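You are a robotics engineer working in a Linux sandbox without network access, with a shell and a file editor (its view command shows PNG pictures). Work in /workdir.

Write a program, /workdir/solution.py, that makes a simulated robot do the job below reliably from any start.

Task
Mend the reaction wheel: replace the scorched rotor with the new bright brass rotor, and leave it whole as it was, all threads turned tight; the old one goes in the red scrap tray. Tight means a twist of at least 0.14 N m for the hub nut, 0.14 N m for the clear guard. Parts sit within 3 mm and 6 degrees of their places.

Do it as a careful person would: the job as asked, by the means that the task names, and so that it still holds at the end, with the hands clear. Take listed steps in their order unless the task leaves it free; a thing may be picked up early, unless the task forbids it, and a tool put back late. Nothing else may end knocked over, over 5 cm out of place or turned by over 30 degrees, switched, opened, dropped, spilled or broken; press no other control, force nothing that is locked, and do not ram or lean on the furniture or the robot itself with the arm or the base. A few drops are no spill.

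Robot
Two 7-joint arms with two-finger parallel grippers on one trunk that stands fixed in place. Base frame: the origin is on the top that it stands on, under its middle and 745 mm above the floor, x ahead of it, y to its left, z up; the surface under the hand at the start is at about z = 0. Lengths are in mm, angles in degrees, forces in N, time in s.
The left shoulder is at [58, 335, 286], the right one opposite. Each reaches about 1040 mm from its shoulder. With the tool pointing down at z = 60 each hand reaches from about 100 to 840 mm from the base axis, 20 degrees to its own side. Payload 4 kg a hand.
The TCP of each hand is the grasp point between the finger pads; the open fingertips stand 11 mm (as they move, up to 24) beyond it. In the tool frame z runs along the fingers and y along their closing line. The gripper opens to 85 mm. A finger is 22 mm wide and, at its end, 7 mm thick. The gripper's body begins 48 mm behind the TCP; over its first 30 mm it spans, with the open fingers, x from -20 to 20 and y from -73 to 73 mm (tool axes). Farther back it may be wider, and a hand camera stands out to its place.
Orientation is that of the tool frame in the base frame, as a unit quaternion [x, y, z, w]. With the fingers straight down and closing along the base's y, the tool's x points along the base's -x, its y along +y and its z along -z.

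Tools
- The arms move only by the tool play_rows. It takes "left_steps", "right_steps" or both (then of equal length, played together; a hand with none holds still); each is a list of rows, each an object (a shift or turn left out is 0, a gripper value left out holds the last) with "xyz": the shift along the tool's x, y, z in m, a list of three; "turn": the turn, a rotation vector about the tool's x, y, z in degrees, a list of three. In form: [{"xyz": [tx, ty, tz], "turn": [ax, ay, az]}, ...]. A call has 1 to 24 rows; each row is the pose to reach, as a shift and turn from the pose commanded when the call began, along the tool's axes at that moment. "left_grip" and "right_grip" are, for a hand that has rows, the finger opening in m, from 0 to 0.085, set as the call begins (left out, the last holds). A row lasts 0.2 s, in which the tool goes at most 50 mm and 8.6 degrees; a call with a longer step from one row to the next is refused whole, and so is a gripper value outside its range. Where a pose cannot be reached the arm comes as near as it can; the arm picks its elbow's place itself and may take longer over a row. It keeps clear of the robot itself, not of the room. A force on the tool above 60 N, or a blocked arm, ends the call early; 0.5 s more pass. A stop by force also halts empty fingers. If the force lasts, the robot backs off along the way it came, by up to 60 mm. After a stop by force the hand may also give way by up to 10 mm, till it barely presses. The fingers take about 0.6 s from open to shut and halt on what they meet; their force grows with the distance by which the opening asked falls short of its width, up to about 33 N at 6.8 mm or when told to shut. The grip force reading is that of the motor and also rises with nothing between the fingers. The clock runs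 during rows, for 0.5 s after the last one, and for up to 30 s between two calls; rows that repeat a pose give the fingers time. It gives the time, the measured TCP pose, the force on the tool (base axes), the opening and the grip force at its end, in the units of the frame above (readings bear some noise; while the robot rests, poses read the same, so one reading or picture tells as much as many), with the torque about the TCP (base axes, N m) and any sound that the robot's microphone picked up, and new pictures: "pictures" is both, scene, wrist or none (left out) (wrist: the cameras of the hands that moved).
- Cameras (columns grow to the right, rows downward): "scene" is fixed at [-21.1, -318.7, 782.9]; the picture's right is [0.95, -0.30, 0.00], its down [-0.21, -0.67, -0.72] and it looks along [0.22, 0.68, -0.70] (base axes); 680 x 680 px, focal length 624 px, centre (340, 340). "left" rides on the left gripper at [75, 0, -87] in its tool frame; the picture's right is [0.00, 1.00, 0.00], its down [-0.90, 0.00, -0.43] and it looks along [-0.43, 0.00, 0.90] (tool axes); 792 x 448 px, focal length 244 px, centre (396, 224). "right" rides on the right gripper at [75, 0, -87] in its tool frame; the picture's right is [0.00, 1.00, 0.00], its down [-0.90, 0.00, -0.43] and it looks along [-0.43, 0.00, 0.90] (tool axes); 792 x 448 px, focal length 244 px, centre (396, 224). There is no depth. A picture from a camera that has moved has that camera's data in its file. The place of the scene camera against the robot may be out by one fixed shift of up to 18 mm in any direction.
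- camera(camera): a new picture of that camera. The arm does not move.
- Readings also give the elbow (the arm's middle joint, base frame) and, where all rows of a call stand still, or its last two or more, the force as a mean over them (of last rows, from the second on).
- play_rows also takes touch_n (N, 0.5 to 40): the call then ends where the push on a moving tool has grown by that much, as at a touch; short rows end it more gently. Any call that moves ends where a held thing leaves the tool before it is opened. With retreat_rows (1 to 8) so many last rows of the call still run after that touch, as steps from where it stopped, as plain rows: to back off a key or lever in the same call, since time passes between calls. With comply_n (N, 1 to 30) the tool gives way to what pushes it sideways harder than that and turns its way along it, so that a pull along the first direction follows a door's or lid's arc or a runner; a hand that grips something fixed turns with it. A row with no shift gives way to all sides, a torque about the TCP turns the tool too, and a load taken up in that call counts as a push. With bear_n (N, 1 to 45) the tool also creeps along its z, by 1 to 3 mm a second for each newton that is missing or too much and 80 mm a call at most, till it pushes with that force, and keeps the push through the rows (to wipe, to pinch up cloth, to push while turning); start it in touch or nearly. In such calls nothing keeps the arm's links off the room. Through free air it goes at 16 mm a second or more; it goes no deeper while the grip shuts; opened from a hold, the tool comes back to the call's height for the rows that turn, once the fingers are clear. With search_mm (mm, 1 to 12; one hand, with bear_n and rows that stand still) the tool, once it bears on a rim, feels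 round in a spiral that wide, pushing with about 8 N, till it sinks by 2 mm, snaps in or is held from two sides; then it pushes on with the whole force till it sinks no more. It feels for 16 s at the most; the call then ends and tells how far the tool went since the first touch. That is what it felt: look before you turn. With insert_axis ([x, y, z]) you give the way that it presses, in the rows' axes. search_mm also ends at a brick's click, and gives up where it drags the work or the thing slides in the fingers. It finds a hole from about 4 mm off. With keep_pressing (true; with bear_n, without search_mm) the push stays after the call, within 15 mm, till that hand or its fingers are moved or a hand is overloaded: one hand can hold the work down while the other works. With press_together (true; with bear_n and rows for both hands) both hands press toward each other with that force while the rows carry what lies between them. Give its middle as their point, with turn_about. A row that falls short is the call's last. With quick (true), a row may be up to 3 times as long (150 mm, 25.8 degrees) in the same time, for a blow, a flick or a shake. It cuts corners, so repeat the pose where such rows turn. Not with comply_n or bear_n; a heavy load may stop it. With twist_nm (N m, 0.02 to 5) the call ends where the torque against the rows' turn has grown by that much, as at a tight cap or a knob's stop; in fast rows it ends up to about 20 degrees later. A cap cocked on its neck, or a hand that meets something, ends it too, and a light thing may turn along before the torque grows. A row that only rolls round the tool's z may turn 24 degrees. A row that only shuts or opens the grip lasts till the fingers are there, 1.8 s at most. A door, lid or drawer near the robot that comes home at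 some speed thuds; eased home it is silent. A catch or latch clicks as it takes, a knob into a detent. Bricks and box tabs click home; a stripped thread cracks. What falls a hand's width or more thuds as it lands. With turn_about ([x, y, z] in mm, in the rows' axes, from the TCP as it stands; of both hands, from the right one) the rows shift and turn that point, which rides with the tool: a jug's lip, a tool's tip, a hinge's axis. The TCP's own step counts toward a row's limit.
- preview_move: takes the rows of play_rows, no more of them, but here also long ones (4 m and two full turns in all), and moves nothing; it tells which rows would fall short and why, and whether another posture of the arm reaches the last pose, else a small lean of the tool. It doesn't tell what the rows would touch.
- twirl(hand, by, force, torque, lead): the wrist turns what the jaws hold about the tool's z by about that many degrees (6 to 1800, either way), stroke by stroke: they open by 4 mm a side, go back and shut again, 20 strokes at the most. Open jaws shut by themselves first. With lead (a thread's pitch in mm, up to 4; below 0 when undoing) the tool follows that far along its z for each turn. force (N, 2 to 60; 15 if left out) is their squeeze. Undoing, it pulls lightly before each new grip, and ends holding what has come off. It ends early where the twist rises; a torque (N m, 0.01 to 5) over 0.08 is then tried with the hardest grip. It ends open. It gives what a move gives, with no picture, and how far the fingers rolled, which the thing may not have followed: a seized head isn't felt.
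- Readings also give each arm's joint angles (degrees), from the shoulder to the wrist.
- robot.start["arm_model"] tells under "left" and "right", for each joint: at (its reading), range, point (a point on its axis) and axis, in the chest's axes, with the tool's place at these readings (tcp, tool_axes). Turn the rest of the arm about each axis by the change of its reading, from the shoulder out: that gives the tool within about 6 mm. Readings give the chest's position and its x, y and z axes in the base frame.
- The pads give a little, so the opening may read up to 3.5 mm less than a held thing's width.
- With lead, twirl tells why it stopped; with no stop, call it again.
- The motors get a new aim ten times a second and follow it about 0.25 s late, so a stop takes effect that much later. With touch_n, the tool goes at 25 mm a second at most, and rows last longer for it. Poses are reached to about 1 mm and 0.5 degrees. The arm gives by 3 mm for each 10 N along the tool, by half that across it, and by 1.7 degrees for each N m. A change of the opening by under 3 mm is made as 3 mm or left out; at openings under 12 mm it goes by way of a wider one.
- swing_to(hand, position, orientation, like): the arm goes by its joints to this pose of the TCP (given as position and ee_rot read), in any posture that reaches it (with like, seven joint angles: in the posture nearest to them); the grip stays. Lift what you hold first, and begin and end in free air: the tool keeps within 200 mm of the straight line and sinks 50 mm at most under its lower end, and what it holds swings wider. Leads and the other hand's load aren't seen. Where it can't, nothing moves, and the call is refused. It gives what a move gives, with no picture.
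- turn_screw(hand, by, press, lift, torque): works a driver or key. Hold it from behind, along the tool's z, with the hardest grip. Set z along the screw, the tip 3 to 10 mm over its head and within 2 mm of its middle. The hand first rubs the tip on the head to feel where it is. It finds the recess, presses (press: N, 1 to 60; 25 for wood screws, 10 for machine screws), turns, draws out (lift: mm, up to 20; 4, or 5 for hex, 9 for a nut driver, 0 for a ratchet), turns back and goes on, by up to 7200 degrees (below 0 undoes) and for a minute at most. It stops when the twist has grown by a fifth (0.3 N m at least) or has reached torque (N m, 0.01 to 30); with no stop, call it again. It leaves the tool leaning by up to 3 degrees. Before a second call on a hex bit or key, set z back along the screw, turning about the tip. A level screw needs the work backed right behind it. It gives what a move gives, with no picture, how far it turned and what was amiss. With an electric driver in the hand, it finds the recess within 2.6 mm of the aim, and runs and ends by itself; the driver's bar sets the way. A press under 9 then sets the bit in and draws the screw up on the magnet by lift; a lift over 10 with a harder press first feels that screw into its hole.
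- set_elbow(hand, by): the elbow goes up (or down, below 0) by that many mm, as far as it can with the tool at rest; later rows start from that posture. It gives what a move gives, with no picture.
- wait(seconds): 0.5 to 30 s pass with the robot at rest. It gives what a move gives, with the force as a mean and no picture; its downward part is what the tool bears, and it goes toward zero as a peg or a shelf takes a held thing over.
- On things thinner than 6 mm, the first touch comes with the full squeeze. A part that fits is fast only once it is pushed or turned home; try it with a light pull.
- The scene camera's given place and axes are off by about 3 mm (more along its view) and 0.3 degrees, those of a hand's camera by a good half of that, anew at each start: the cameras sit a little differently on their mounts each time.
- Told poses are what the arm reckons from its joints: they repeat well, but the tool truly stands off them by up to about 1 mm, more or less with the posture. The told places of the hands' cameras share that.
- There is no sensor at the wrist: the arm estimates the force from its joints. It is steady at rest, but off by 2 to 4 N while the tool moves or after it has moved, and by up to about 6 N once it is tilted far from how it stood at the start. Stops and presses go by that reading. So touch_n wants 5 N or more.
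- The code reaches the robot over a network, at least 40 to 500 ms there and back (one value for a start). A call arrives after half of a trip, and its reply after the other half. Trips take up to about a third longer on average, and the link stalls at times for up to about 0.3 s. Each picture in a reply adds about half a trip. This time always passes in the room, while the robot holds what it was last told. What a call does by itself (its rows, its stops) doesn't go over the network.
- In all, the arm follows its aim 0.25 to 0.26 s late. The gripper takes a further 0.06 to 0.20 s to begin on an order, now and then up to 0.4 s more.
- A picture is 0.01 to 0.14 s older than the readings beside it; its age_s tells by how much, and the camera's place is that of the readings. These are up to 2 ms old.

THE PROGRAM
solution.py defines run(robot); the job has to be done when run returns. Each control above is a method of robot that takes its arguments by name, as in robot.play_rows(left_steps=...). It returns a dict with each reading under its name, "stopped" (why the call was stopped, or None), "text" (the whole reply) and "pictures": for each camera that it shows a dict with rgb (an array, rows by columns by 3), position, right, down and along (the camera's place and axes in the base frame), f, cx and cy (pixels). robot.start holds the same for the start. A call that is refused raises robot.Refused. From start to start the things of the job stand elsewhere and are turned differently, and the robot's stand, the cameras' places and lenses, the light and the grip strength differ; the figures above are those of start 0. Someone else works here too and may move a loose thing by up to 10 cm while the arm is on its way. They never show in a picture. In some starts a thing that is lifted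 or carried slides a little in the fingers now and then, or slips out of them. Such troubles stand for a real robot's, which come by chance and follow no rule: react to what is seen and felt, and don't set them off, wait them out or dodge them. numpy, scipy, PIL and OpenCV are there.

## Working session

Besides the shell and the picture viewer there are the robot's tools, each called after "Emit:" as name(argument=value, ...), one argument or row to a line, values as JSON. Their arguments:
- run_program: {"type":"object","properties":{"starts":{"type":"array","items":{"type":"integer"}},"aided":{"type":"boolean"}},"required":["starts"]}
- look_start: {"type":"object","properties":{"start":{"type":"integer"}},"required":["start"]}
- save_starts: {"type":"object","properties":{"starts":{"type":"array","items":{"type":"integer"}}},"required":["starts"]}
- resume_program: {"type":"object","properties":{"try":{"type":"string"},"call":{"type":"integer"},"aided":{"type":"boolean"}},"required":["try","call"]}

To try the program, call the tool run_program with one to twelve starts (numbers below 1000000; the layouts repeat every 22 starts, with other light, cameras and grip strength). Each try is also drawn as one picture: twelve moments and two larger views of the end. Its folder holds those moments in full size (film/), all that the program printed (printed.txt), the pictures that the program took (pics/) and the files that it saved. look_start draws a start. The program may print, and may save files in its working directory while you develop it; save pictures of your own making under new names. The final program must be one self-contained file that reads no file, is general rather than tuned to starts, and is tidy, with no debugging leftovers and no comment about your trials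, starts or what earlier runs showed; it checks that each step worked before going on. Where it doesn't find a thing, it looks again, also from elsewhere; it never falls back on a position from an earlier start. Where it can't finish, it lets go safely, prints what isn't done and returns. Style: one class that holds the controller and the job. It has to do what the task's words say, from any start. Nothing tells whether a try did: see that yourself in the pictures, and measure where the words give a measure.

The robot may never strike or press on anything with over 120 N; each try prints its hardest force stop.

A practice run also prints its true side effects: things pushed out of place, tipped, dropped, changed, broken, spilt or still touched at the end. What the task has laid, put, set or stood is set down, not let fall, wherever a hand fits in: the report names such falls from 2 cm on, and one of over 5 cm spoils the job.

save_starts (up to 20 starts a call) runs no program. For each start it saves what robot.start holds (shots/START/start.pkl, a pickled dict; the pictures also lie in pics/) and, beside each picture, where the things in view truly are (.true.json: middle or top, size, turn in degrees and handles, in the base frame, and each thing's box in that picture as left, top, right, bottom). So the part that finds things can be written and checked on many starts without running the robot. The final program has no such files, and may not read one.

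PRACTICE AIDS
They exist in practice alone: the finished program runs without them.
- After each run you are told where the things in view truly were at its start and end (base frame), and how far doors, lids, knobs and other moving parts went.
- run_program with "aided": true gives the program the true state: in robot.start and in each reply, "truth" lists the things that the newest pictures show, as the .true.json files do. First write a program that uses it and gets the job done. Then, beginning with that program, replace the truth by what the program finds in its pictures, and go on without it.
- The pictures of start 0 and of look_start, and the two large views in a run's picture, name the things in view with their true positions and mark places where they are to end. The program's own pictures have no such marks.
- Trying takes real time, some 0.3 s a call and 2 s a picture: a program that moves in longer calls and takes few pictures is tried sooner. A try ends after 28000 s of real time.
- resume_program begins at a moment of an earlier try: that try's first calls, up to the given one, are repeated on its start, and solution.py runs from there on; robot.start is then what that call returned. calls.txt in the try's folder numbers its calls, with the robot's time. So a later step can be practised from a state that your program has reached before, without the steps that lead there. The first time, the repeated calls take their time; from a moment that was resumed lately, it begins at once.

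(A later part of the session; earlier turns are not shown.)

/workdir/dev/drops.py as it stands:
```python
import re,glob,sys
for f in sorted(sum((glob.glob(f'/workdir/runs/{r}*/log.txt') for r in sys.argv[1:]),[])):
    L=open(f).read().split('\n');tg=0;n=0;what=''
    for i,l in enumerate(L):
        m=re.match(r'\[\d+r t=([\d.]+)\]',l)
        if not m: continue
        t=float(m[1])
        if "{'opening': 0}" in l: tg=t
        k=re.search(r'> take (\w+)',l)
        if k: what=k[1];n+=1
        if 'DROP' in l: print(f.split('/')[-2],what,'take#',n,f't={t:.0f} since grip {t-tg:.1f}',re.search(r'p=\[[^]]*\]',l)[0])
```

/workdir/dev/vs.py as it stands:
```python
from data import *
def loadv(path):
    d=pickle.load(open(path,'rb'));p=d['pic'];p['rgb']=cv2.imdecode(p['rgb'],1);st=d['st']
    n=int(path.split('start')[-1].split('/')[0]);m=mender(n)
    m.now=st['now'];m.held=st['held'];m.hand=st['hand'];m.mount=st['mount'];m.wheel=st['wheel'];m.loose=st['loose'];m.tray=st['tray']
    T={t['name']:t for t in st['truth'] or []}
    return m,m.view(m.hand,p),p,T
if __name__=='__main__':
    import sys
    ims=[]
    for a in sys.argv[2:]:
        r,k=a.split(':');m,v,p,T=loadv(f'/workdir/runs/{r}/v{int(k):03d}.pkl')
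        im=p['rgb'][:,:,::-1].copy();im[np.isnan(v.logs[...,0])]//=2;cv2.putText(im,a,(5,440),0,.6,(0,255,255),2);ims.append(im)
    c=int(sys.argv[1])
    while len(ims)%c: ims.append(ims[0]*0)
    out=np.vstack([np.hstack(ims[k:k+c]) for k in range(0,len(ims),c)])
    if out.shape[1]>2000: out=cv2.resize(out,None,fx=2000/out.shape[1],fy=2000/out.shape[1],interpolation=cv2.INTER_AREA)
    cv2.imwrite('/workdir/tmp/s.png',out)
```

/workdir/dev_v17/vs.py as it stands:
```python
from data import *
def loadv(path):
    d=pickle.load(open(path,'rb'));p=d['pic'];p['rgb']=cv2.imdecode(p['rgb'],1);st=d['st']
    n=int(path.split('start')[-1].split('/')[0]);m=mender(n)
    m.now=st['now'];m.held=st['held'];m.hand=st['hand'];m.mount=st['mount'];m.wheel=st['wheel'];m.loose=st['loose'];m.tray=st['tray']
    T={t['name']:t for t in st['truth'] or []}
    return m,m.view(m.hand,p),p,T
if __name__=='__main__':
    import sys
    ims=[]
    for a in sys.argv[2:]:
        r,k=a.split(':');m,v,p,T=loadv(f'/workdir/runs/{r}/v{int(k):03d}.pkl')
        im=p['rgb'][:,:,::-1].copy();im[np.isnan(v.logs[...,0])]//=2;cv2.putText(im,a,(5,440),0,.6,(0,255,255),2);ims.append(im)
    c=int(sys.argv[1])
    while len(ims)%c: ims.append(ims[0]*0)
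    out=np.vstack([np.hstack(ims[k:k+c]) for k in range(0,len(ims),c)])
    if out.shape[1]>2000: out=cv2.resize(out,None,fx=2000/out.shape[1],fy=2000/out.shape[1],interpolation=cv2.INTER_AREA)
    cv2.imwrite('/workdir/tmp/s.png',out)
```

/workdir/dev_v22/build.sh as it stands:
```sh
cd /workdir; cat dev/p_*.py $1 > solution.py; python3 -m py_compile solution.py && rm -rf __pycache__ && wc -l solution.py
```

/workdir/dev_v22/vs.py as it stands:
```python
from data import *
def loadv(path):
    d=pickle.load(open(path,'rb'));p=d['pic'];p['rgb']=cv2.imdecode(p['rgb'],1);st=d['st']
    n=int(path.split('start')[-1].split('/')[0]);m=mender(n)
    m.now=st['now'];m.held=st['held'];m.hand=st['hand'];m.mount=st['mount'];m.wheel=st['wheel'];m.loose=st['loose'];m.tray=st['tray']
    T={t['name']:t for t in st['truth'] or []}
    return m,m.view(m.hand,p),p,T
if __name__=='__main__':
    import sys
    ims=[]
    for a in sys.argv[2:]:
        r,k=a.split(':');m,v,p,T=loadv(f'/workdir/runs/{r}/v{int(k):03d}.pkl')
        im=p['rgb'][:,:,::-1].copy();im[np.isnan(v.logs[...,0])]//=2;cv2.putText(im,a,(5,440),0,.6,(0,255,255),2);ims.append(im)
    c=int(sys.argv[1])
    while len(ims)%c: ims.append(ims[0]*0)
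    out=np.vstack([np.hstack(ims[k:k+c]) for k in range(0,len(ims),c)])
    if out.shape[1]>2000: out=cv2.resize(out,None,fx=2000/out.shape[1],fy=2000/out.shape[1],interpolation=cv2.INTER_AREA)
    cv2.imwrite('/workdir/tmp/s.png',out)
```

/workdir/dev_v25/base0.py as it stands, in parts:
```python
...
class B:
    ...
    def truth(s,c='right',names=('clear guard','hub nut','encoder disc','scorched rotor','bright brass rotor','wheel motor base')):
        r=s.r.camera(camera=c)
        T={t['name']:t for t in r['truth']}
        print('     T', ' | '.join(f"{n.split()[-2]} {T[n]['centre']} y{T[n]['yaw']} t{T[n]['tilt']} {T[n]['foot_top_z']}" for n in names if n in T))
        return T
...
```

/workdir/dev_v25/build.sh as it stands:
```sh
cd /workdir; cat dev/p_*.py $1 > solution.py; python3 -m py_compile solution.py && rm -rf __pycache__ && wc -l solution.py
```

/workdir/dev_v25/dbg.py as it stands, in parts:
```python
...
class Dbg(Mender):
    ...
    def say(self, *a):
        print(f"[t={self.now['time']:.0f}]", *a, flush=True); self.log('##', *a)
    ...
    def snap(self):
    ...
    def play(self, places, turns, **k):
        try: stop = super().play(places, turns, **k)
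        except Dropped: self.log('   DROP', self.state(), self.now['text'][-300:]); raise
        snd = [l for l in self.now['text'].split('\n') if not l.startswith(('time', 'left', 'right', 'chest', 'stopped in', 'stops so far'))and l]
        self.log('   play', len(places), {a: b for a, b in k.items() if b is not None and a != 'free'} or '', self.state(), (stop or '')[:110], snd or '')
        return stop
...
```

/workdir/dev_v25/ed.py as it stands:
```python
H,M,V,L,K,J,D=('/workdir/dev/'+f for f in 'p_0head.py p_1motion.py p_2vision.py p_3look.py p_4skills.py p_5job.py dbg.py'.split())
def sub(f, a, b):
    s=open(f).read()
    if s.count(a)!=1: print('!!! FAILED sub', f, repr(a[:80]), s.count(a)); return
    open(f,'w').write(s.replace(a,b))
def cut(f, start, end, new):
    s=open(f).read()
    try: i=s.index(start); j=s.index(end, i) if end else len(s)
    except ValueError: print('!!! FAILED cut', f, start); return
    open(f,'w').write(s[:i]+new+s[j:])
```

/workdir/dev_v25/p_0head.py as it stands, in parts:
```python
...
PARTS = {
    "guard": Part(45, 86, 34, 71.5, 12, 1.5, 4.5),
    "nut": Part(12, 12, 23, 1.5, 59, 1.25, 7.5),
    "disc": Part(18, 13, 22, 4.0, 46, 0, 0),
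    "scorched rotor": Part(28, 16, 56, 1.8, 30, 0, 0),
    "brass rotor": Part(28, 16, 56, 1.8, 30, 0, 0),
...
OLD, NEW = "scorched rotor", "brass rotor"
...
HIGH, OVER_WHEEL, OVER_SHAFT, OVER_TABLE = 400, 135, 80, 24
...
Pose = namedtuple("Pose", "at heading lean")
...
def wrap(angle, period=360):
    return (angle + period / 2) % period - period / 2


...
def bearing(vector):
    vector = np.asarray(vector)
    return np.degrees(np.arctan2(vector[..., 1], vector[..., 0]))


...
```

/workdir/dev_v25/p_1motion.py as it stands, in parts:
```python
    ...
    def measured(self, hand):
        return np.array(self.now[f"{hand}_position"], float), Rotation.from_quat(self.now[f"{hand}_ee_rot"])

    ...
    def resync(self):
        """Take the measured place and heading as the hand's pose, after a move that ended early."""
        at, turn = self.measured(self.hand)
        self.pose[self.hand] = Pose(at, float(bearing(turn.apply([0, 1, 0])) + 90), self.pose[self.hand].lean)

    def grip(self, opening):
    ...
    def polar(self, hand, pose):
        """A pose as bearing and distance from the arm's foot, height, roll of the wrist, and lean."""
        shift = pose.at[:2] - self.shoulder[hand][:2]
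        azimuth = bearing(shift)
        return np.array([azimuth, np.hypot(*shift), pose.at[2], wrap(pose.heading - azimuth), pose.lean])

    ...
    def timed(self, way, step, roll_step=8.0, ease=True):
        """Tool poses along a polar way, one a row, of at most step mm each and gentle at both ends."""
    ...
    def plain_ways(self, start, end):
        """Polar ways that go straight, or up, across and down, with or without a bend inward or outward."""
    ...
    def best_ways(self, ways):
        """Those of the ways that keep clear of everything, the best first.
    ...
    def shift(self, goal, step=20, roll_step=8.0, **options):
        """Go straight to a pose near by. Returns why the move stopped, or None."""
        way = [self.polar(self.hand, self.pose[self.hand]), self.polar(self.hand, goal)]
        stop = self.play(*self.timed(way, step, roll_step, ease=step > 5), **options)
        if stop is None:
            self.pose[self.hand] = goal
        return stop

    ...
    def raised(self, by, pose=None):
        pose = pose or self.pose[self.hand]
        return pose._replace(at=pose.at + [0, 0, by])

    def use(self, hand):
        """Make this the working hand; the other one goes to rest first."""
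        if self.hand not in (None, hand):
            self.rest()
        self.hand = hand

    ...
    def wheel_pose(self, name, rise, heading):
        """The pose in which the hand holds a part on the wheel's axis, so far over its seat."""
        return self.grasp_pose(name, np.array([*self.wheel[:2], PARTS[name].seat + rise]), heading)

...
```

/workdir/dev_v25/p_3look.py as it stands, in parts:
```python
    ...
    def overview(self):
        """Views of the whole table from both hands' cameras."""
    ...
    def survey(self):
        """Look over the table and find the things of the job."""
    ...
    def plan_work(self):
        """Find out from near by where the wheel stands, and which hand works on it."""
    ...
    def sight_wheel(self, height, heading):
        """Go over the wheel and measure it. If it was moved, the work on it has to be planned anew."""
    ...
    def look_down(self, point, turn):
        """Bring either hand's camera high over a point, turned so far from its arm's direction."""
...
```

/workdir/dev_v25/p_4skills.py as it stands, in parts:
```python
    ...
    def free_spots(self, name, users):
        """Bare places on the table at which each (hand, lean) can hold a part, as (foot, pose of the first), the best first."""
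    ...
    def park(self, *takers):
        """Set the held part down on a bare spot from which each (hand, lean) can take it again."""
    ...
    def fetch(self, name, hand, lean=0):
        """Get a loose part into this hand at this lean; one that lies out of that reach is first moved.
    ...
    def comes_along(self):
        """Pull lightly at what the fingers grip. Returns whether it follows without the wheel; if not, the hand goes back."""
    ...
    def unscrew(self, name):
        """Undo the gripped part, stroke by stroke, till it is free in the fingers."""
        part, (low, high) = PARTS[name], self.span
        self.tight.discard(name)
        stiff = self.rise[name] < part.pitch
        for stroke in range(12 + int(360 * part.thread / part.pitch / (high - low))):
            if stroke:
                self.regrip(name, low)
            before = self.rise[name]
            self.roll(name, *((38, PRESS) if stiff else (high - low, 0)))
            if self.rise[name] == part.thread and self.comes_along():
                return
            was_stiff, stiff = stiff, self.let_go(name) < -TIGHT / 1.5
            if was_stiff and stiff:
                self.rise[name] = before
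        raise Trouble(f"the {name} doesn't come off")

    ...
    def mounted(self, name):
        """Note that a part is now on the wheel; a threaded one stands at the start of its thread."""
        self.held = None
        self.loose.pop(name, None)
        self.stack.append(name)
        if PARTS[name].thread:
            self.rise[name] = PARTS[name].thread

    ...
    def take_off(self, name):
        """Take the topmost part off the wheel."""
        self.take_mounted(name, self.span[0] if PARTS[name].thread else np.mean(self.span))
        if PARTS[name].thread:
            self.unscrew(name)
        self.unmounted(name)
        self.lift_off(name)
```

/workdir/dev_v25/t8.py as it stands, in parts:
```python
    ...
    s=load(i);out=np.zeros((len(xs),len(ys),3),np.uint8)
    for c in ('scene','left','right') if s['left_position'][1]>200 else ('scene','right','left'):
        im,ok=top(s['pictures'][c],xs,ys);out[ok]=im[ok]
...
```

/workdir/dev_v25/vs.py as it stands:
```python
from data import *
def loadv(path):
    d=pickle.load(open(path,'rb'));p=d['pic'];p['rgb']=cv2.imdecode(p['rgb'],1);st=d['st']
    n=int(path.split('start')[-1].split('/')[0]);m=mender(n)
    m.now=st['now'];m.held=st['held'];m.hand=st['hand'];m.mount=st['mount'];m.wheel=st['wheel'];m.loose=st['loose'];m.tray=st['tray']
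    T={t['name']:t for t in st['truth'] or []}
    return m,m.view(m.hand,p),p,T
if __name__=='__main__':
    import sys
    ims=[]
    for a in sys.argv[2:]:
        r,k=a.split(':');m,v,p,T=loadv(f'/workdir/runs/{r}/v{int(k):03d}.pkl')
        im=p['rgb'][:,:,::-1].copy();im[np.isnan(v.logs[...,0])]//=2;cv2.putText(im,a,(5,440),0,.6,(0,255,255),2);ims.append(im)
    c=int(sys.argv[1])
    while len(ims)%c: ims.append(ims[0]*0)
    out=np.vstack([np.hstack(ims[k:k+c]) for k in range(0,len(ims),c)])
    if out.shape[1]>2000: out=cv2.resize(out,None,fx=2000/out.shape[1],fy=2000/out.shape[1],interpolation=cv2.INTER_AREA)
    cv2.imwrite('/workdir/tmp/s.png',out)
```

```bash
cd /workdir; python3 dev/vs.py 2 025_start120:19 025_start120:25
```

```text
(no output)
```

View /workdir/tmp/s.png

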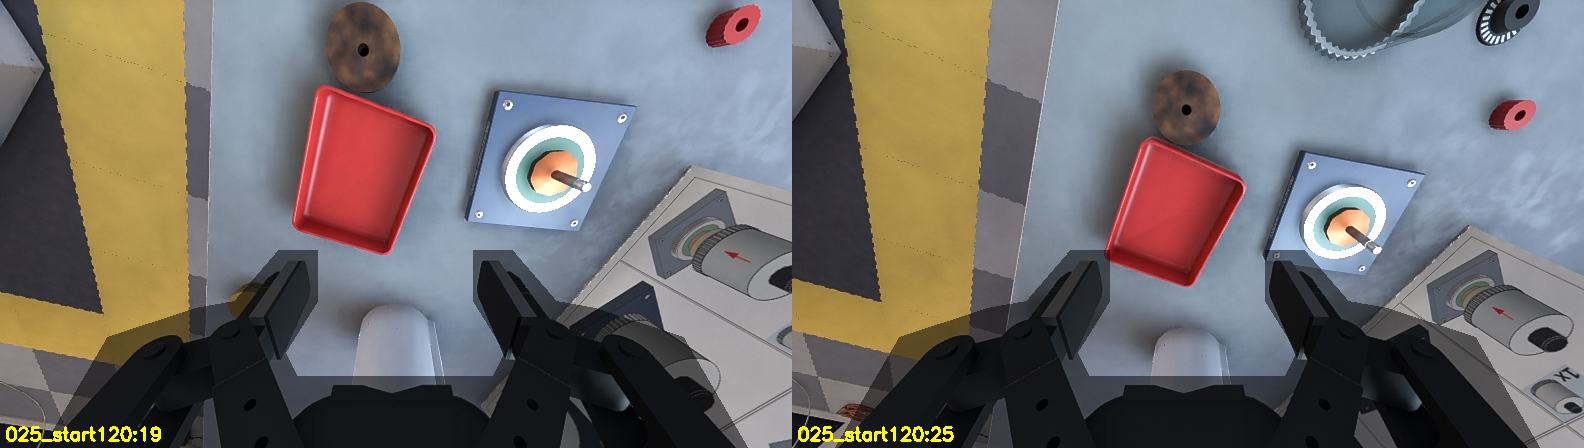

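```bash
cd /workdir/dev
cat > e3.py <<'E'
from ed import *
sub(M,'''        at, turn = self.measured(self.hand)
        self.pose[self.hand] = Pose(at, float(bearing(turn.apply([0, 1, 0])) + 90), self.pose[self.hand].lean)
''','''        (at, turn), (_, heading, lean) = self.measured(self.hand), self.pose[self.hand]
        self.pose[self.hand] = Pose(at, heading + wrap(bearing(turn.apply([0, 1, 0])) + 90 - heading), lean)
''')
sub(K,'''        stiff = self.rise[name] < part.pitch
''','''        if self.rise[name] == part.thread and self.comes_along():
            return
        stiff = True
''')
E
python3 e3.py; cat > probe6.py <<'E'

class P6(Dbg):
    def true(self, name):
        self.T.pop(name, None)
        self.look_down(self.pose[self.hand].at, 0); self.snap()
        if name not in self.T: self.overview()
        return self.T.get(name)
    def trial(self, name, rng):
        """held over the shaft: go toward a free spot and let go on the way"""
        spots = self.free_spots(name, [(self.hand, 0)])
        foot, pose = spots[rng.integers(min(len(spots), 4))]
        ends = self.polar(self.hand, self.pose[self.hand]), self.polar(self.hand, self.raised(OVER_TABLE, pose))
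        way = self.best_ways(self.plain_ways(*ends))[0]
        places, turns = self.timed(way, 24)
        out = np.linalg.norm(places[:, :2] - self.wheel[:2], axis=1)
        want = rng.uniform(0, 70)
        k = max(1, int(np.argmax(out > want)))
        self.play(places[:k], turns[:k])
        self.held = None
        self.play(places[k:k + 4], turns[k:k + 4], opening=85)
        self.resync(); self.loose[name] = np.r_[places[k, :2], 0]
        self.shift(self.raised(max(160 - self.pose[self.hand].at[2], 10)), 30)
        t = self.true(name)
        if t is None:
            self.say('RESULT', name, 'unseen'); self.loose.pop(name); return False
        c = np.array(t['centre']); n0 = Dbg.n
        self.loose[name] = np.r_[c[:2], max(t['foot_top_z'][0], 0)]
        for turn in (0, 70, -70):
            if self.look_down(c, turn): self.snap()
        self.say('RESULT', name, f'from r={out[k]:.0f} z={places[k,2]:.0f} to r={np.linalg.norm(c[:2]-self.wheel[:2]):.0f} tilt={t["tilt"]} z={t["foot_top_z"]} snaps {n0+1}..{Dbg.n}')
        return t['tilt'] < 3
def run(robot):
    d = P6(robot); rng = np.random.default_rng(int(abs(robot.start['left_position'][0]) * 10))
    d.survey(); d.plan_work()
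    for name in ('guard', 'nut', 'disc', OLD, NEW):
        try:
            for k in range(3):
                if name in d.stack: d.take_off(name)
                else:
                    if not d.fetch(name, d.main): continue
                    d.sight_wheel(d.wheel_pose(name, OVER_SHAFT - PARTS[name].seat, 0).at[2], np.mean(d.span))
                ok = d.trial(name, rng)
                if name in d.loose and np.linalg.norm(d.loose[name][:2] - d.wheel[:2]) < 5: d.use(d.main); d.mounted(name)
                elif not ok: break
            if name in d.stack: d.take_off(name); d.park()
            elif name in d.loose and ok and np.linalg.norm(d.loose[name][:2] - d.wheel[:2]) < 120: d.fetch(name, d.main); d.park()
        except Exception as e:
            d.say('EXC', name, traceback.format_exc()[-200:].replace('\n', ' '))
            try:
                if d.held: d.park()
                d.shift(d.raised(60))
            except Exception: break
            if name in d.stack: break
E
cat dbg.py probe6.py > tmp_probe.py; cd ..; sh dev/build.sh dev/tmp_probe.py; python3 -c "import solution"
```

```text
1567 solution.py
```

Emit:
run_program(
  starts=[0,1,2,4,6,7,9,11,14,17,19,21],
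  aided=true,
)

```text
start 0: the program ran to its end; ended at 52 s after 47 calls; force stops 0; side effects: none; picture: runs/026_start0/film.png
truly, at the start (base frame, mm): wheel motor base middle [189.0, 367.0, 34.0], turned -99.0 degrees; bright brass rotor middle [166.0, 67.0, 8.0], turned 88.0 degrees; encoder disc middle [189.0, 367.0, 52.0], turned -99.0 degrees; hub nut middle [189.0, 367.0, 65.0], turned -99.0 degrees; clear guard middle [189.0, 367.0, 55.0], turned -99.0 degrees; scorched rotor middle [189.0, 367.0, 38.0], turned -99.0 degrees; scrap top [75.0, 195.0, 4.0], turned 14.0 degrees; leaflet middle [402.0, 346.0, 133.0], turned -82.0 degrees; bronze filter middle [355.0, -305.0, 22.0], turned -90.0 degrees; microfibre cloth middle [450.0, 1049.0, 223.0], its own corners [[610.0, 1223.0, 223.0], [287.0, 1208.0, 224.0], [296.0, 885.0, 223.0], [618.0, 900.0, 225.0]], 100% lying open
truly, at the end (base frame, mm): wheel motor base middle [189.0, 367.0, 34.0], turned -99.0 degrees; bright brass rotor middle [166.0, 67.0, 8.0], turned 88.0 degrees; encoder disc middle [189.0, 367.0, 52.0], turned -99.0 degrees; hub nut middle [189.0, 367.0, 65.0], turned -99.0 degrees; clear guard middle [189.0, 367.0, 55.0], turned -99.0 degrees; scorched rotor middle [189.0, 367.0, 38.0], turned -99.0 degrees; scrap top [75.0, 195.0, 4.0], turned 14.0 degrees; leaflet middle [402.0, 346.0, 133.0], turned -82.0 degrees; red scrap tray middle [75.0, 195.0, 15.0], turned 14.0 degrees
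[t=50] EXC guard      r = getattr(Mender, name)(self, *a, **k)   File "solution.py", line 1069, in take     raise Trouble(f"there is no clear way to the {name}") <run_path>.Trouble: there is no clear way to the guard

start 1: the program ran to its end; ended at 683 s after 383 calls; force stops 0; side effects: none; picture: runs/026_start1/film.png
truly, at the start (base frame, mm): wheel motor base middle [249.0, 186.0, 34.0], turned -112.0 degrees; bright brass rotor middle [29.0, 200.0, 8.0], turned 84.0 degrees; encoder disc middle [249.0, 186.0, 52.0], turned -112.0 degrees; hub nut middle [249.0, 186.0, 65.0], turned -112.0 degrees; clear guard middle [249.0, 186.0, 55.0], turned -112.0 degrees; scorched rotor middle [249.0, 186.0, 38.0], turned -112.0 degrees; scrap top [371.0, 427.0, 4.0], turned -118.0 degrees; leaflet middle [383.0, -12.0, 133.0], turned -126.0 degrees; red scrap tray middle [371.0, 427.0, 15.0], turned -118.0 degrees
truly, at the end (base frame, mm): wheel motor base middle [262.0, 183.0, 34.0], turned -111.0 degrees; bright brass rotor middle [216.0, 122.0, 16.0], turned 27.0 degrees; encoder disc middle [342.0, 263.0, 6.0], turned -18.0 degrees; hub nut middle [446.0, 361.0, 11.0], turned -118.0 degrees; clear guard middle [288.0, 364.0, 44.0], turned 48.0 degrees; scorched rotor middle [266.0, 266.0, 15.0], turned -89.0 degrees; scrap top [374.0, 437.0, 4.0], turned -122.0 degrees; leaflet middle [383.0, -12.0, 133.0], turned -126.0 degrees; red scrap tray middle [374.0, 437.0, 15.0], turned -122.0 degrees
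[t=176] RESULT guard from r=12 z=179 to r=0 tilt=0 z=[17.0, 103.0] snaps 10..12
[t=218] RESULT guard from r=67 z=170 to r=182 tilt=146 z=[-19.0, 107.0] snaps 15..17
[t=431] RESULT nut from r=51 z=72 to r=262 tilt=90 z=[-5.0, 27.0] snaps 20..22
[t=467] RESULT disc from r=37 z=92 to r=79 tilt=0 z=[0.0, 13.0] snaps 25..27
[t=506] RESULT disc from r=71 z=68 to r=59 tilt=0 z=[12.0, 25.0] snaps 31..33
[t=546] RESULT disc from r=36 z=92 to r=118 tilt=180 z=[0.0, 13.0] snaps 37..39
[t=586] RESULT scorched rotor from r=50 z=79 to r=80 tilt=15 z=[-2.0, 32.0] snaps 42..44
[t=682] RESULT brass rotor from r=44 z=96 to r=77 tilt=18 z=[-4.0, 36.0] snaps 50..52

start 2: the program ran to its end; ended at 639 s after 364 calls; force stops 0; side effects: none; picture: runs/026_start2/film.png
truly, at the start (base frame, mm): wheel motor base middle [53.0, -179.0, 34.0], turned 92.0 degrees; bright brass rotor middle [170.0, -223.0, 8.0], turned -48.0 degrees; encoder disc middle [53.0, -179.0, 52.0], turned 92.0 degrees; hub nut middle [53.0, -179.0, 65.0], turned 92.0 degrees; clear guard middle [53.0, -179.0, 55.0], turned 92.0 degrees; scorched rotor middle [53.0, -179.0, 38.0], turned 92.0 degrees; scrap top [208.0, -478.0, 4.0], turned 67.0 degrees; red scrap tray middle [208.0, -478.0, 15.0], turned 67.0 degrees
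truly, at the end (base frame, mm): wheel motor base middle [52.0, -180.0, 34.0], turned 92.0 degrees; bright brass rotor middle [109.0, -155.0, 38.0], turned 140.0 degrees; encoder disc middle [132.0, -234.0, 6.0], turned 64.0 degrees; hub nut middle [100.0, -185.0, 24.0], turned 71.0 degrees; clear guard middle [122.0, -31.0, 44.0], turned 139.0 degrees; scorched rotor middle [133.0, -161.0, 15.0], turned 95.0 degrees; scrap top [208.0, -478.0, 4.0], turned 67.0 degrees; red scrap tray middle [208.0, -478.0, 15.0], turned 67.0 degrees
[t=215] RESULT guard from r=55 z=177 to r=164 tilt=146 z=[-19.0, 108.0] snaps 10..12
[t=516] RESULT nut from r=54 z=70 to r=44 tilt=33 z=[9.0, 38.0] snaps 15..17
[t=551] RESULT disc from r=22 z=108 to r=96 tilt=35 z=[-5.0, 35.0] snaps 20..22
[t=589] RESULT scorched rotor from r=86 z=60 to r=83 tilt=15 z=[0.0, 30.0] snaps 25..27
[t=638] RESULT brass rotor from r=68 z=54 to r=62 tilt=10 z=[24.0, 52.0] snaps 31..33

start 4: the program ran to its end; ended at 470 s after 260 calls; force stops 0; side effects: none; picture: runs/026_start4/film.png
truly, at the start (base frame, mm): wheel motor base middle [179.0, 140.0, 34.0], turned -119.0 degrees; bright brass rotor middle [11.0, 160.0, 8.0], turned 31.0 degrees; encoder disc middle [179.0, 140.0, 52.0], turned -119.0 degrees; clear guard middle [179.0, 140.0, 55.0], turned -119.0 degrees; scorched rotor middle [179.0, 140.0, 38.0], turned -119.0 degrees; scrap top [209.0, 342.0, 4.0], turned 133.0 degrees; leaflet middle [474.0, 152.0, 133.0], turned -74.0 degrees; bronze filter middle [355.0, -305.0, 22.0], turned -90.0 degrees; red scrap tray middle [209.0, 342.0, 15.0], turned 133.0 degrees
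truly, at the end (base frame, mm): wheel motor base middle [181.0, 141.0, 34.0], turned -118.0 degrees; bright brass rotor middle [170.0, 87.0, 27.0], turned 14.0 degrees; encoder disc middle [65.0, 14.0, 6.0], turned 50.0 degrees; hub nut middle [128.0, 0.0, 6.0], turned -42.0 degrees; clear guard middle [293.0, 3.0, 43.0], turned -167.0 degrees; scorched rotor middle [182.0, 35.0, 8.0], turned 131.0 degrees; scrap top [209.0, 342.0, 4.0], turned 133.0 degrees; red scrap tray middle [209.0, 342.0, 15.0], turned 133.0 degrees; leaflet middle [474.0, 152.0, 133.0], turned -74.0 degrees
[t=165] RESULT guard from r=51 z=178 to r=178 tilt=180 z=[0.0, 86.0] snaps 10..12
[t=352] RESULT nut from r=22 z=105 to r=107 tilt=90 z=[-5.0, 27.0] snaps 15..17
[t=387] RESULT disc from r=55 z=77 to r=104 tilt=133 z=[-10.0, 33.0] snaps 20..22
[t=431] RESULT scorched rotor unseen
[t=470] RESULT brass rotor from r=71 z=62 to r=56 tilt=7 z=[14.0, 40.0] snaps 31..33

start 6: the program ran to its end; ended at 627 s after 352 calls; force stops 0; side effects: none; picture: runs/026_start6/film.png
truly, at the start (base frame, mm): wheel motor base middle [179.0, 223.0, 34.0], turned -168.0 degrees; bright brass rotor middle [8.0, 184.0, 8.0], turned 39.0 degrees; encoder disc middle [179.0, 223.0, 52.0], turned -168.0 degrees; hub nut middle [179.0, 223.0, 65.0], turned -168.0 degrees; clear guard middle [179.0, 223.0, 55.0], turned -168.0 degrees; scorched rotor middle [179.0, 223.0, 38.0], turned -168.0 degrees; scrap top [301.0, 400.0, 4.0], turned -159.0 degrees; leaflet middle [426.0, 6.0, 133.0], turned -121.0 degrees; red scrap tray middle [301.0, 400.0, 15.0], turned -159.0 degrees
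truly, at the end (base frame, mm): wheel motor base middle [176.0, 222.0, 34.0], turned -168.0 degrees; bright brass rotor middle [272.0, 265.0, 8.0], turned -76.0 degrees; encoder disc middle [93.0, 160.0, 6.0], turned -74.0 degrees; hub nut middle [271.0, 137.0, 6.0], turned 110.0 degrees; clear guard middle [175.0, 32.0, 44.0], turned 129.0 degrees; scorched rotor middle [310.0, 186.0, 8.0], turned 157.0 degrees; scrap top [301.0, 400.0, 4.0], turned -159.0 degrees; red scrap tray middle [301.0, 400.0, 15.0], turned -159.0 degrees; leaflet middle [426.0, 6.0, 133.0], turned -121.0 degrees
[t=163] RESULT guard from r=28 z=181 to r=1 tilt=0 z=[17.0, 103.0] snaps 10..12
[t=211] RESULT guard from r=71 z=159 to r=191 tilt=146 z=[-25.0, 113.0] snaps 15..17
[t=409] RESULT nut from r=21 z=105 to r=127 tilt=180 z=[0.0, 12.0] snaps 20..22
[t=444] RESULT disc from r=37 z=94 to r=120 tilt=0 z=[0.0, 13.0] snaps 25..27
[t=497] RESULT disc from r=21 z=108 to r=177 tilt=0 z=[0.0, 13.0] snaps 31..33
[t=540] RESULT disc from r=53 z=76 to r=103 tilt=180 z=[0.0, 13.0] snaps 37..39
[t=578] RESULT scorched rotor from r=67 z=62 to r=72 tilt=19 z=[-3.0, 37.0] snaps 42..44
[t=627] RESULT brass rotor from r=39 z=93 to r=107 tilt=180 z=[0.0, 16.0] snaps 48..50

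start 7: the program ran to its end; ended at 637 s after 340 calls; force stops 0; side effects: none; picture: runs/026_start7/film.png
truly, at the start (base frame, mm): wheel motor base middle [282.0, 233.0, 34.0], turned 171.0 degrees; bright brass rotor middle [171.0, 362.0, 8.0], turned 55.0 degrees; encoder disc middle [282.0, 233.0, 52.0], turned 171.0 degrees; hub nut middle [282.0, 233.0, 65.0], turned 171.0 degrees; clear guard middle [282.0, 233.0, 55.0], turned 171.0 degrees; scorched rotor middle [282.0, 233.0, 38.0], turned 171.0 degrees; scrap top [365.0, 411.0, 4.0], turned -149.0 degrees; leaflet middle [462.0, 51.0, 133.0], turned -142.0 degrees; red scrap tray middle [365.0, 411.0, 15.0], turned -149.0 degrees
truly, at the end (base frame, mm): wheel motor base middle [282.0, 232.0, 34.0], turned 171.0 degrees; bright brass rotor middle [210.0, 115.0, 8.0], turned 138.0 degrees; encoder disc middle [204.0, 178.0, 11.0], turned 94.0 degrees; hub nut middle [291.0, 153.0, 11.0], turned 173.0 degrees; clear guard middle [441.0, 289.0, 44.0], turned -143.0 degrees; scorched rotor middle [262.0, 307.0, 17.0], turned 117.0 degrees; scrap top [365.0, 411.0, 4.0], turned -149.0 degrees; leaflet middle [463.0, 51.0, 133.0], turned -142.0 degrees; red scrap tray middle [365.0, 411.0, 15.0], turned -149.0 degrees
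[t=171] RESULT guard from r=29 z=183 to r=0 tilt=0 z=[17.0, 103.0] snaps 10..12
[t=209] RESULT guard from r=49 z=176 to r=169 tilt=146 z=[-27.0, 115.0] snaps 15..17
[t=440] RESULT nut from r=65 z=65 to r=77 tilt=90 z=[-5.0, 27.0] snaps 20..22
[t=476] RESULT disc from r=54 z=77 to r=95 tilt=141 z=[-8.0, 31.0] snaps 25..27
[t=515] RESULT scorched rotor from r=42 z=97 to r=141 tilt=0 z=[0.0, 16.0] snaps 30..32
[t=556] RESULT scorched rotor from r=69 z=62 to r=78 tilt=19 z=[-4.0, 37.0] snaps 36..38
[t=635] EXC brass rotor  super().play(places, turns, **k)                 ~~~~~~~~~~~~^^^^^^^^^^^^^^^^^^^^   File "solution.py", line 181, in play     raise Dropped(name) <run_path>.Dropped: the brass rotor left the fingers

start 9: the program ran to its end; ended at 632 s after 303 calls; force stops 0; side effects: rw guard on the floor; picture: runs/026_start9/film.png
truly, at the start (base frame, mm): wheel motor base middle [140.0, 21.0, 34.0], turned 98.0 degrees; bright brass rotor middle [278.0, 0.0, 8.0], turned 72.0 degrees; encoder disc middle [140.0, 21.0, 52.0], turned 98.0 degrees; clear guard middle [140.0, 21.0, 55.0], turned 98.0 degrees; scorched rotor middle [140.0, 21.0, 38.0], turned 98.0 degrees; scrap top [148.0, -182.0, 4.0], turned 93.0 degrees; red scrap tray middle [148.0, -182.0, 15.0], turned 93.0 degrees
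truly, at the end (base frame, mm): wheel motor base middle [139.0, 21.0, 34.0], turned 98.0 degrees; bright brass rotor middle [239.0, 136.0, 8.0], turned 82.0 degrees; encoder disc middle [233.0, 43.0, 6.0], turned 86.0 degrees; hub nut middle [71.0, 272.0, 11.0], turned 124.0 degrees; clear guard middle [1013.0, -176.0, -696.0], turned -114.0 degrees; scorched rotor middle [113.0, -50.0, 18.0], turned 100.0 degrees; scrap top [148.0, -182.0, 4.0], turned 93.0 degrees; red scrap tray middle [148.0, -182.0, 15.0], turned 93.0 degrees; microfibre cloth middle [-199.0, -899.0, 223.0], its own corners [[-360.0, -1073.0, 223.0], [-37.0, -1058.0, 224.0], [-45.0, -735.0, 223.0], [-368.0, -750.0, 225.0]], 100% lying open; top tool chest drawer middle [-94.0, -900.0, 112.0], slid to 0.0 (shut 0.0, open 375.0)
truly, parts that move: top tool chest drawer slides from 0 (shut) to 375 (open) mm: 0 at the start, 0 to 0 on the way, 0 at the end
[t=175] RESULT guard from r=57 z=171 to r=895 tilt=92 z=[-749.0, -642.0] snaps 10..9
[t=418] RESULT nut from r=51 z=73 to r=104 tilt=0 z=[0.0, 12.0] snaps 12..14
[t=495] RESULT nut from r=20 z=103 to r=260 tilt=90 z=[-5.0, 27.0] snaps 18..20
[t=547] RESULT disc from r=22 z=108 to r=97 tilt=180 z=[0.0, 13.0] snaps 23..25
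[t=590] RESULT scorched rotor from r=75 z=81 to r=76 tilt=22 z=[0.0, 36.0] snaps 28..30
[t=612] EXC brass rotor ^^^^^^^^^^^^^^^^^^^^^^^^^^^^^^^^^^^^^^^^^^^^^^^^^^^^^   File "solution.py", line 975, in sight_wheel     raise Trouble("the wheel isn't where it was") <run_path>.Trouble: the wheel isn't where it was

start 11: the program ran to its end; ended at 181 s after 89 calls; force stops 0; side effects: none; picture: runs/026_start11/film.png
truly, at the start (base frame, mm): wheel motor base middle [261.0, 220.0, 34.0], turned -177.0 degrees; bright brass rotor middle [112.0, 146.0, 8.0], turned 42.0 degrees; encoder disc middle [261.0, 220.0, 52.0], turned -177.0 degrees; hub nut middle [261.0, 220.0, 65.0], turned -177.0 degrees; clear guard middle [261.0, 220.0, 55.0], turned -177.0 degrees; scorched rotor middle [261.0, 220.0, 38.0], turned -177.0 degrees; scrap top [354.0, 411.0, 4.0], turned -144.0 degrees; leaflet middle [519.0, 118.0, 133.0], turned -122.0 degrees; red scrap tray middle [354.0, 411.0, 15.0], turned -144.0 degrees
truly, at the end (base frame, mm): wheel motor base middle [260.0, 219.0, 34.0], turned -177.0 degrees; bright brass rotor middle [112.0, 146.0, 8.0], turned 42.0 degrees; encoder disc middle [260.0, 219.0, 52.0], turned -177.0 degrees; hub nut middle [260.0, 219.0, 65.0], turned -177.0 degrees; clear guard middle [260.0, 219.0, 60.0], turned -130.0 degrees; scorched rotor middle [260.0, 219.0, 38.0], turned -177.0 degrees; scrap top [354.0, 411.0, 4.0], turned -144.0 degrees; red scrap tray middle [354.0, 411.0, 15.0], turned -144.0 degrees; leaflet middle [519.0, 118.0, 133.0], turned -122.0 degrees
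[t=160] EXC guard stop = super().play(places, turns, **k)                 ~~~~~~~~~~~~^^^^^^^^^^^^^^^^^^^^   File "solution.py", line 181, in play     raise Dropped(name) <run_path>.Dropped: the guard left the fingers 
[t=178] EXC nut  name)(self, *a, **k)   File "solution.py", line 1074, in take     raise Trouble(f"the fingers came down on something at the {name}") <run_path>.Trouble: the fingers came down on something at the nut

start 14: the program ran to its end; ended at 168 s after 95 calls; force stops 0; side effects: none; picture: runs/026_start14/film.png
truly, at the start (base frame, mm): wheel motor base middle [344.0, 312.0, 34.0], turned -105.0 degrees; bright brass rotor middle [40.0, 132.0, 8.0], turned -12.0 degrees; encoder disc middle [344.0, 312.0, 52.0], turned -105.0 degrees; hub nut middle [344.0, 312.0, 65.0], turned -105.0 degrees; clear guard middle [344.0, 312.0, 55.0], turned -105.0 degrees; scorched rotor middle [344.0, 312.0, 38.0], turned -105.0 degrees; scrap top [306.0, 542.0, 4.0], turned -125.0 degrees; leaflet middle [474.0, 79.0, 133.0], turned -134.0 degrees; red scrap tray middle [306.0, 542.0, 15.0], turned -125.0 degrees
truly, at the end (base frame, mm): wheel motor base middle [344.0, 312.0, 34.0], turned -105.0 degrees; bright brass rotor middle [40.0, 132.0, 8.0], turned -12.0 degrees; encoder disc middle [344.0, 313.0, 52.0], turned -105.0 degrees; hub nut middle [344.0, 312.0, 65.0], turned -105.0 degrees; clear guard middle [344.0, 312.0, 60.0], turned -90.0 degrees; scorched rotor middle [344.0, 313.0, 38.0], turned -105.0 degrees; scrap top [306.0, 542.0, 4.0], turned -125.0 degrees; leaflet middle [474.0, 79.0, 133.0], turned -134.0 degrees; red scrap tray middle [306.0, 542.0, 15.0], turned -125.0 degrees
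[t=156] RESULT guard from r=13 z=178 to r=13 tilt=8 z=[10.0, 112.0] snaps 10..12
[t=166] EXC nut  name)(self, *a, **k)   File "solution.py", line 1074, in take     raise Trouble(f"the fingers came down on something at the {name}") <run_path>.Trouble: the fingers came down on something at the nut

start 17: the program ran to its end; ended at 176 s after 97 calls; force stops 1, the hardest at 60 N; side effects: none; picture: runs/026_start17/film.png
truly, at the start (base frame, mm): wheel motor base middle [243.0, 153.0, 34.0], turned -116.0 degrees; bright brass rotor middle [93.0, -20.0, 8.0], turned -10.0 degrees; encoder disc middle [243.0, 153.0, 52.0], turned -116.0 degrees; clear guard middle [243.0, 153.0, 55.0], turned -116.0 degrees; scorched rotor middle [243.0, 153.0, 38.0], turned -116.0 degrees; scrap top [70.0, 134.0, 4.0], turned 103.0 degrees; leaflet middle [492.0, 202.0, 133.0], turned -88.0 degrees; microfibre cloth middle [450.0, 949.0, 223.0], its own corners [[610.0, 1123.0, 223.0], [287.0, 1108.0, 224.0], [296.0, 785.0, 223.0], [618.0, 800.0, 225.0]], 100% lying open; top tool chest drawer middle [344.0, 950.0, 112.0], slid to 0.0 (shut 0.0, open 375.0); red scrap tray middle [70.0, 134.0, 15.0], turned 103.0 degrees
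truly, at the end (base frame, mm): wheel motor base middle [243.0, 153.0, 34.0], turned -116.0 degrees; bright brass rotor middle [93.0, -20.0, 8.0], turned -10.0 degrees; encoder disc middle [243.0, 152.0, 52.0], turned -115.0 degrees; hub nut middle [243.0, 153.0, 65.0], turned -116.0 degrees; clear guard middle [241.0, 137.0, 61.0], turned -63.0 degrees; scorched rotor middle [243.0, 152.0, 38.0], turned -115.0 degrees; scrap top [70.0, 134.0, 4.0], turned 103.0 degrees; red scrap tray middle [70.0, 134.0, 15.0], turned 103.0 degrees; leaflet middle [492.0, 202.0, 133.0], turned -88.0 degrees; bronze filter middle [355.0, -405.0, 22.0], turned -90.0 degrees
truly, parts that move: top tool chest drawer slides from 0 (shut) to 375 (open) mm: 0 at the start, 0 to 0 on the way, 0 at the end
[t=166] RESULT guard from r=33 z=180 to r=26 tilt=23 z=[9.0, 129.0] snaps 10..12
[t=174] EXC nut  name)(self, *a, **k)   File "solution.py", line 1074, in take     raise Trouble(f"the fingers came down on something at the {name}") <run_path>.Trouble: the fingers came down on something at the nut

start 19: the program ran to its end; ended at 182 s after 99 calls; force stops 0; side effects: none; picture: runs/026_start19/film.png
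truly, at the start (base frame, mm): wheel motor base middle [195.0, 220.0, 34.0], turned -123.0 degrees; bright brass rotor middle [312.0, 331.0, 8.0], turned -27.0 degrees; encoder disc middle [195.0, 220.0, 52.0], turned -123.0 degrees; hub nut middle [195.0, 220.0, 65.0], turned -123.0 degrees; clear guard middle [195.0, 220.0, 55.0], turned -123.0 degrees; scorched rotor middle [195.0, 220.0, 38.0], turned -123.0 degrees; scrap top [406.0, 453.0, 4.0], turned -143.0 degrees; leaflet middle [449.0, 111.0, 133.0], turned -139.0 degrees; red scrap tray middle [406.0, 453.0, 15.0], turned -143.0 degrees
truly, at the end (base frame, mm): wheel motor base middle [195.0, 218.0, 34.0], turned -123.0 degrees; bright brass rotor middle [312.0, 331.0, 8.0], turned -27.0 degrees; encoder disc middle [196.0, 218.0, 52.0], turned -123.0 degrees; hub nut middle [195.0, 218.0, 65.0], turned -123.0 degrees; clear guard middle [195.0, 218.0, 60.0], turned -77.0 degrees; scorched rotor middle [196.0, 218.0, 38.0], turned -123.0 degrees; scrap top [406.0, 453.0, 4.0], turned -143.0 degrees; leaflet middle [449.0, 111.0, 133.0], turned -139.0 degrees; red scrap tray middle [406.0, 453.0, 15.0], turned -143.0 degrees
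[t=168] RESULT guard from r=31 z=183 to r=28 tilt=24 z=[5.0, 134.0] snaps 10..12
[t=180] EXC nut  name)(self, *a, **k)   File "solution.py", line 1074, in take     raise Trouble(f"the fingers came down on something at the {name}") <run_path>.Trouble: the fingers came down on something at the nut

start 21: the program ran to its end; ended at 687 s after 334 calls; force stops 0; side effects: none; picture: runs/026_start21/film.png
truly, at the start (base frame, mm): wheel motor base middle [162.0, 194.0, 34.0], turned -132.0 degrees; bright brass rotor middle [211.0, 346.0, 8.0], turned -18.0 degrees; encoder disc middle [162.0, 194.0, 52.0], turned -132.0 degrees; hub nut middle [162.0, 194.0, 65.0], turned -132.0 degrees; clear guard middle [162.0, 194.0, 55.0], turned -132.0 degrees; scorched rotor middle [162.0, 194.0, 38.0], turned -132.0 degrees; scrap top [334.0, 483.0, 4.0], turned -122.0 degrees; leaflet middle [438.0, 51.0, 133.0], turned -140.0 degrees; red scrap tray middle [334.0, 483.0, 15.0], turned -122.0 degrees
truly, at the end (base frame, mm): wheel motor base middle [161.0, 188.0, 34.0], turned -133.0 degrees; bright brass rotor middle [251.0, 172.0, 15.0], turned -111.0 degrees; encoder disc middle [88.0, 112.0, 6.0], turned 117.0 degrees; hub nut middle [122.0, 155.0, 18.0], turned -26.0 degrees; clear guard middle [-79.0, 98.0, 44.0], turned -147.0 degrees; scorched rotor middle [218.0, 241.0, 15.0], turned -162.0 degrees; scrap top [334.0, 483.0, 4.0], turned -122.0 degrees; leaflet middle [438.0, 51.0, 133.0], turned -140.0 degrees; red scrap tray middle [334.0, 483.0, 15.0], turned -122.0 degrees
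[t=184] RESULT guard from r=32 z=179 to r=0 tilt=0 z=[17.0, 103.0] snaps 10..12
[t=231] RESULT guard from r=30 z=183 to r=2 tilt=0 z=[17.0, 103.0] snaps 15..17
[t=310] RESULT guard from r=50 z=175 to r=258 tilt=92 z=[-9.0, 97.0] snaps 20..22
[t=550] RESULT nut from r=37 z=92 to r=51 tilt=180 z=[12.0, 24.0] snaps 25..27
[t=590] RESULT disc from r=70 z=68 to r=105 tilt=180 z=[0.0, 13.0] snaps 30..32
[t=635] RESULT scorched rotor from r=52 z=77 to r=73 tilt=18 z=[-3.0, 35.0] snaps 35..37
[t=686] RESULT brass rotor from r=72 z=62 to r=91 tilt=16 z=[-2.0, 33.0] snaps 41..43
```

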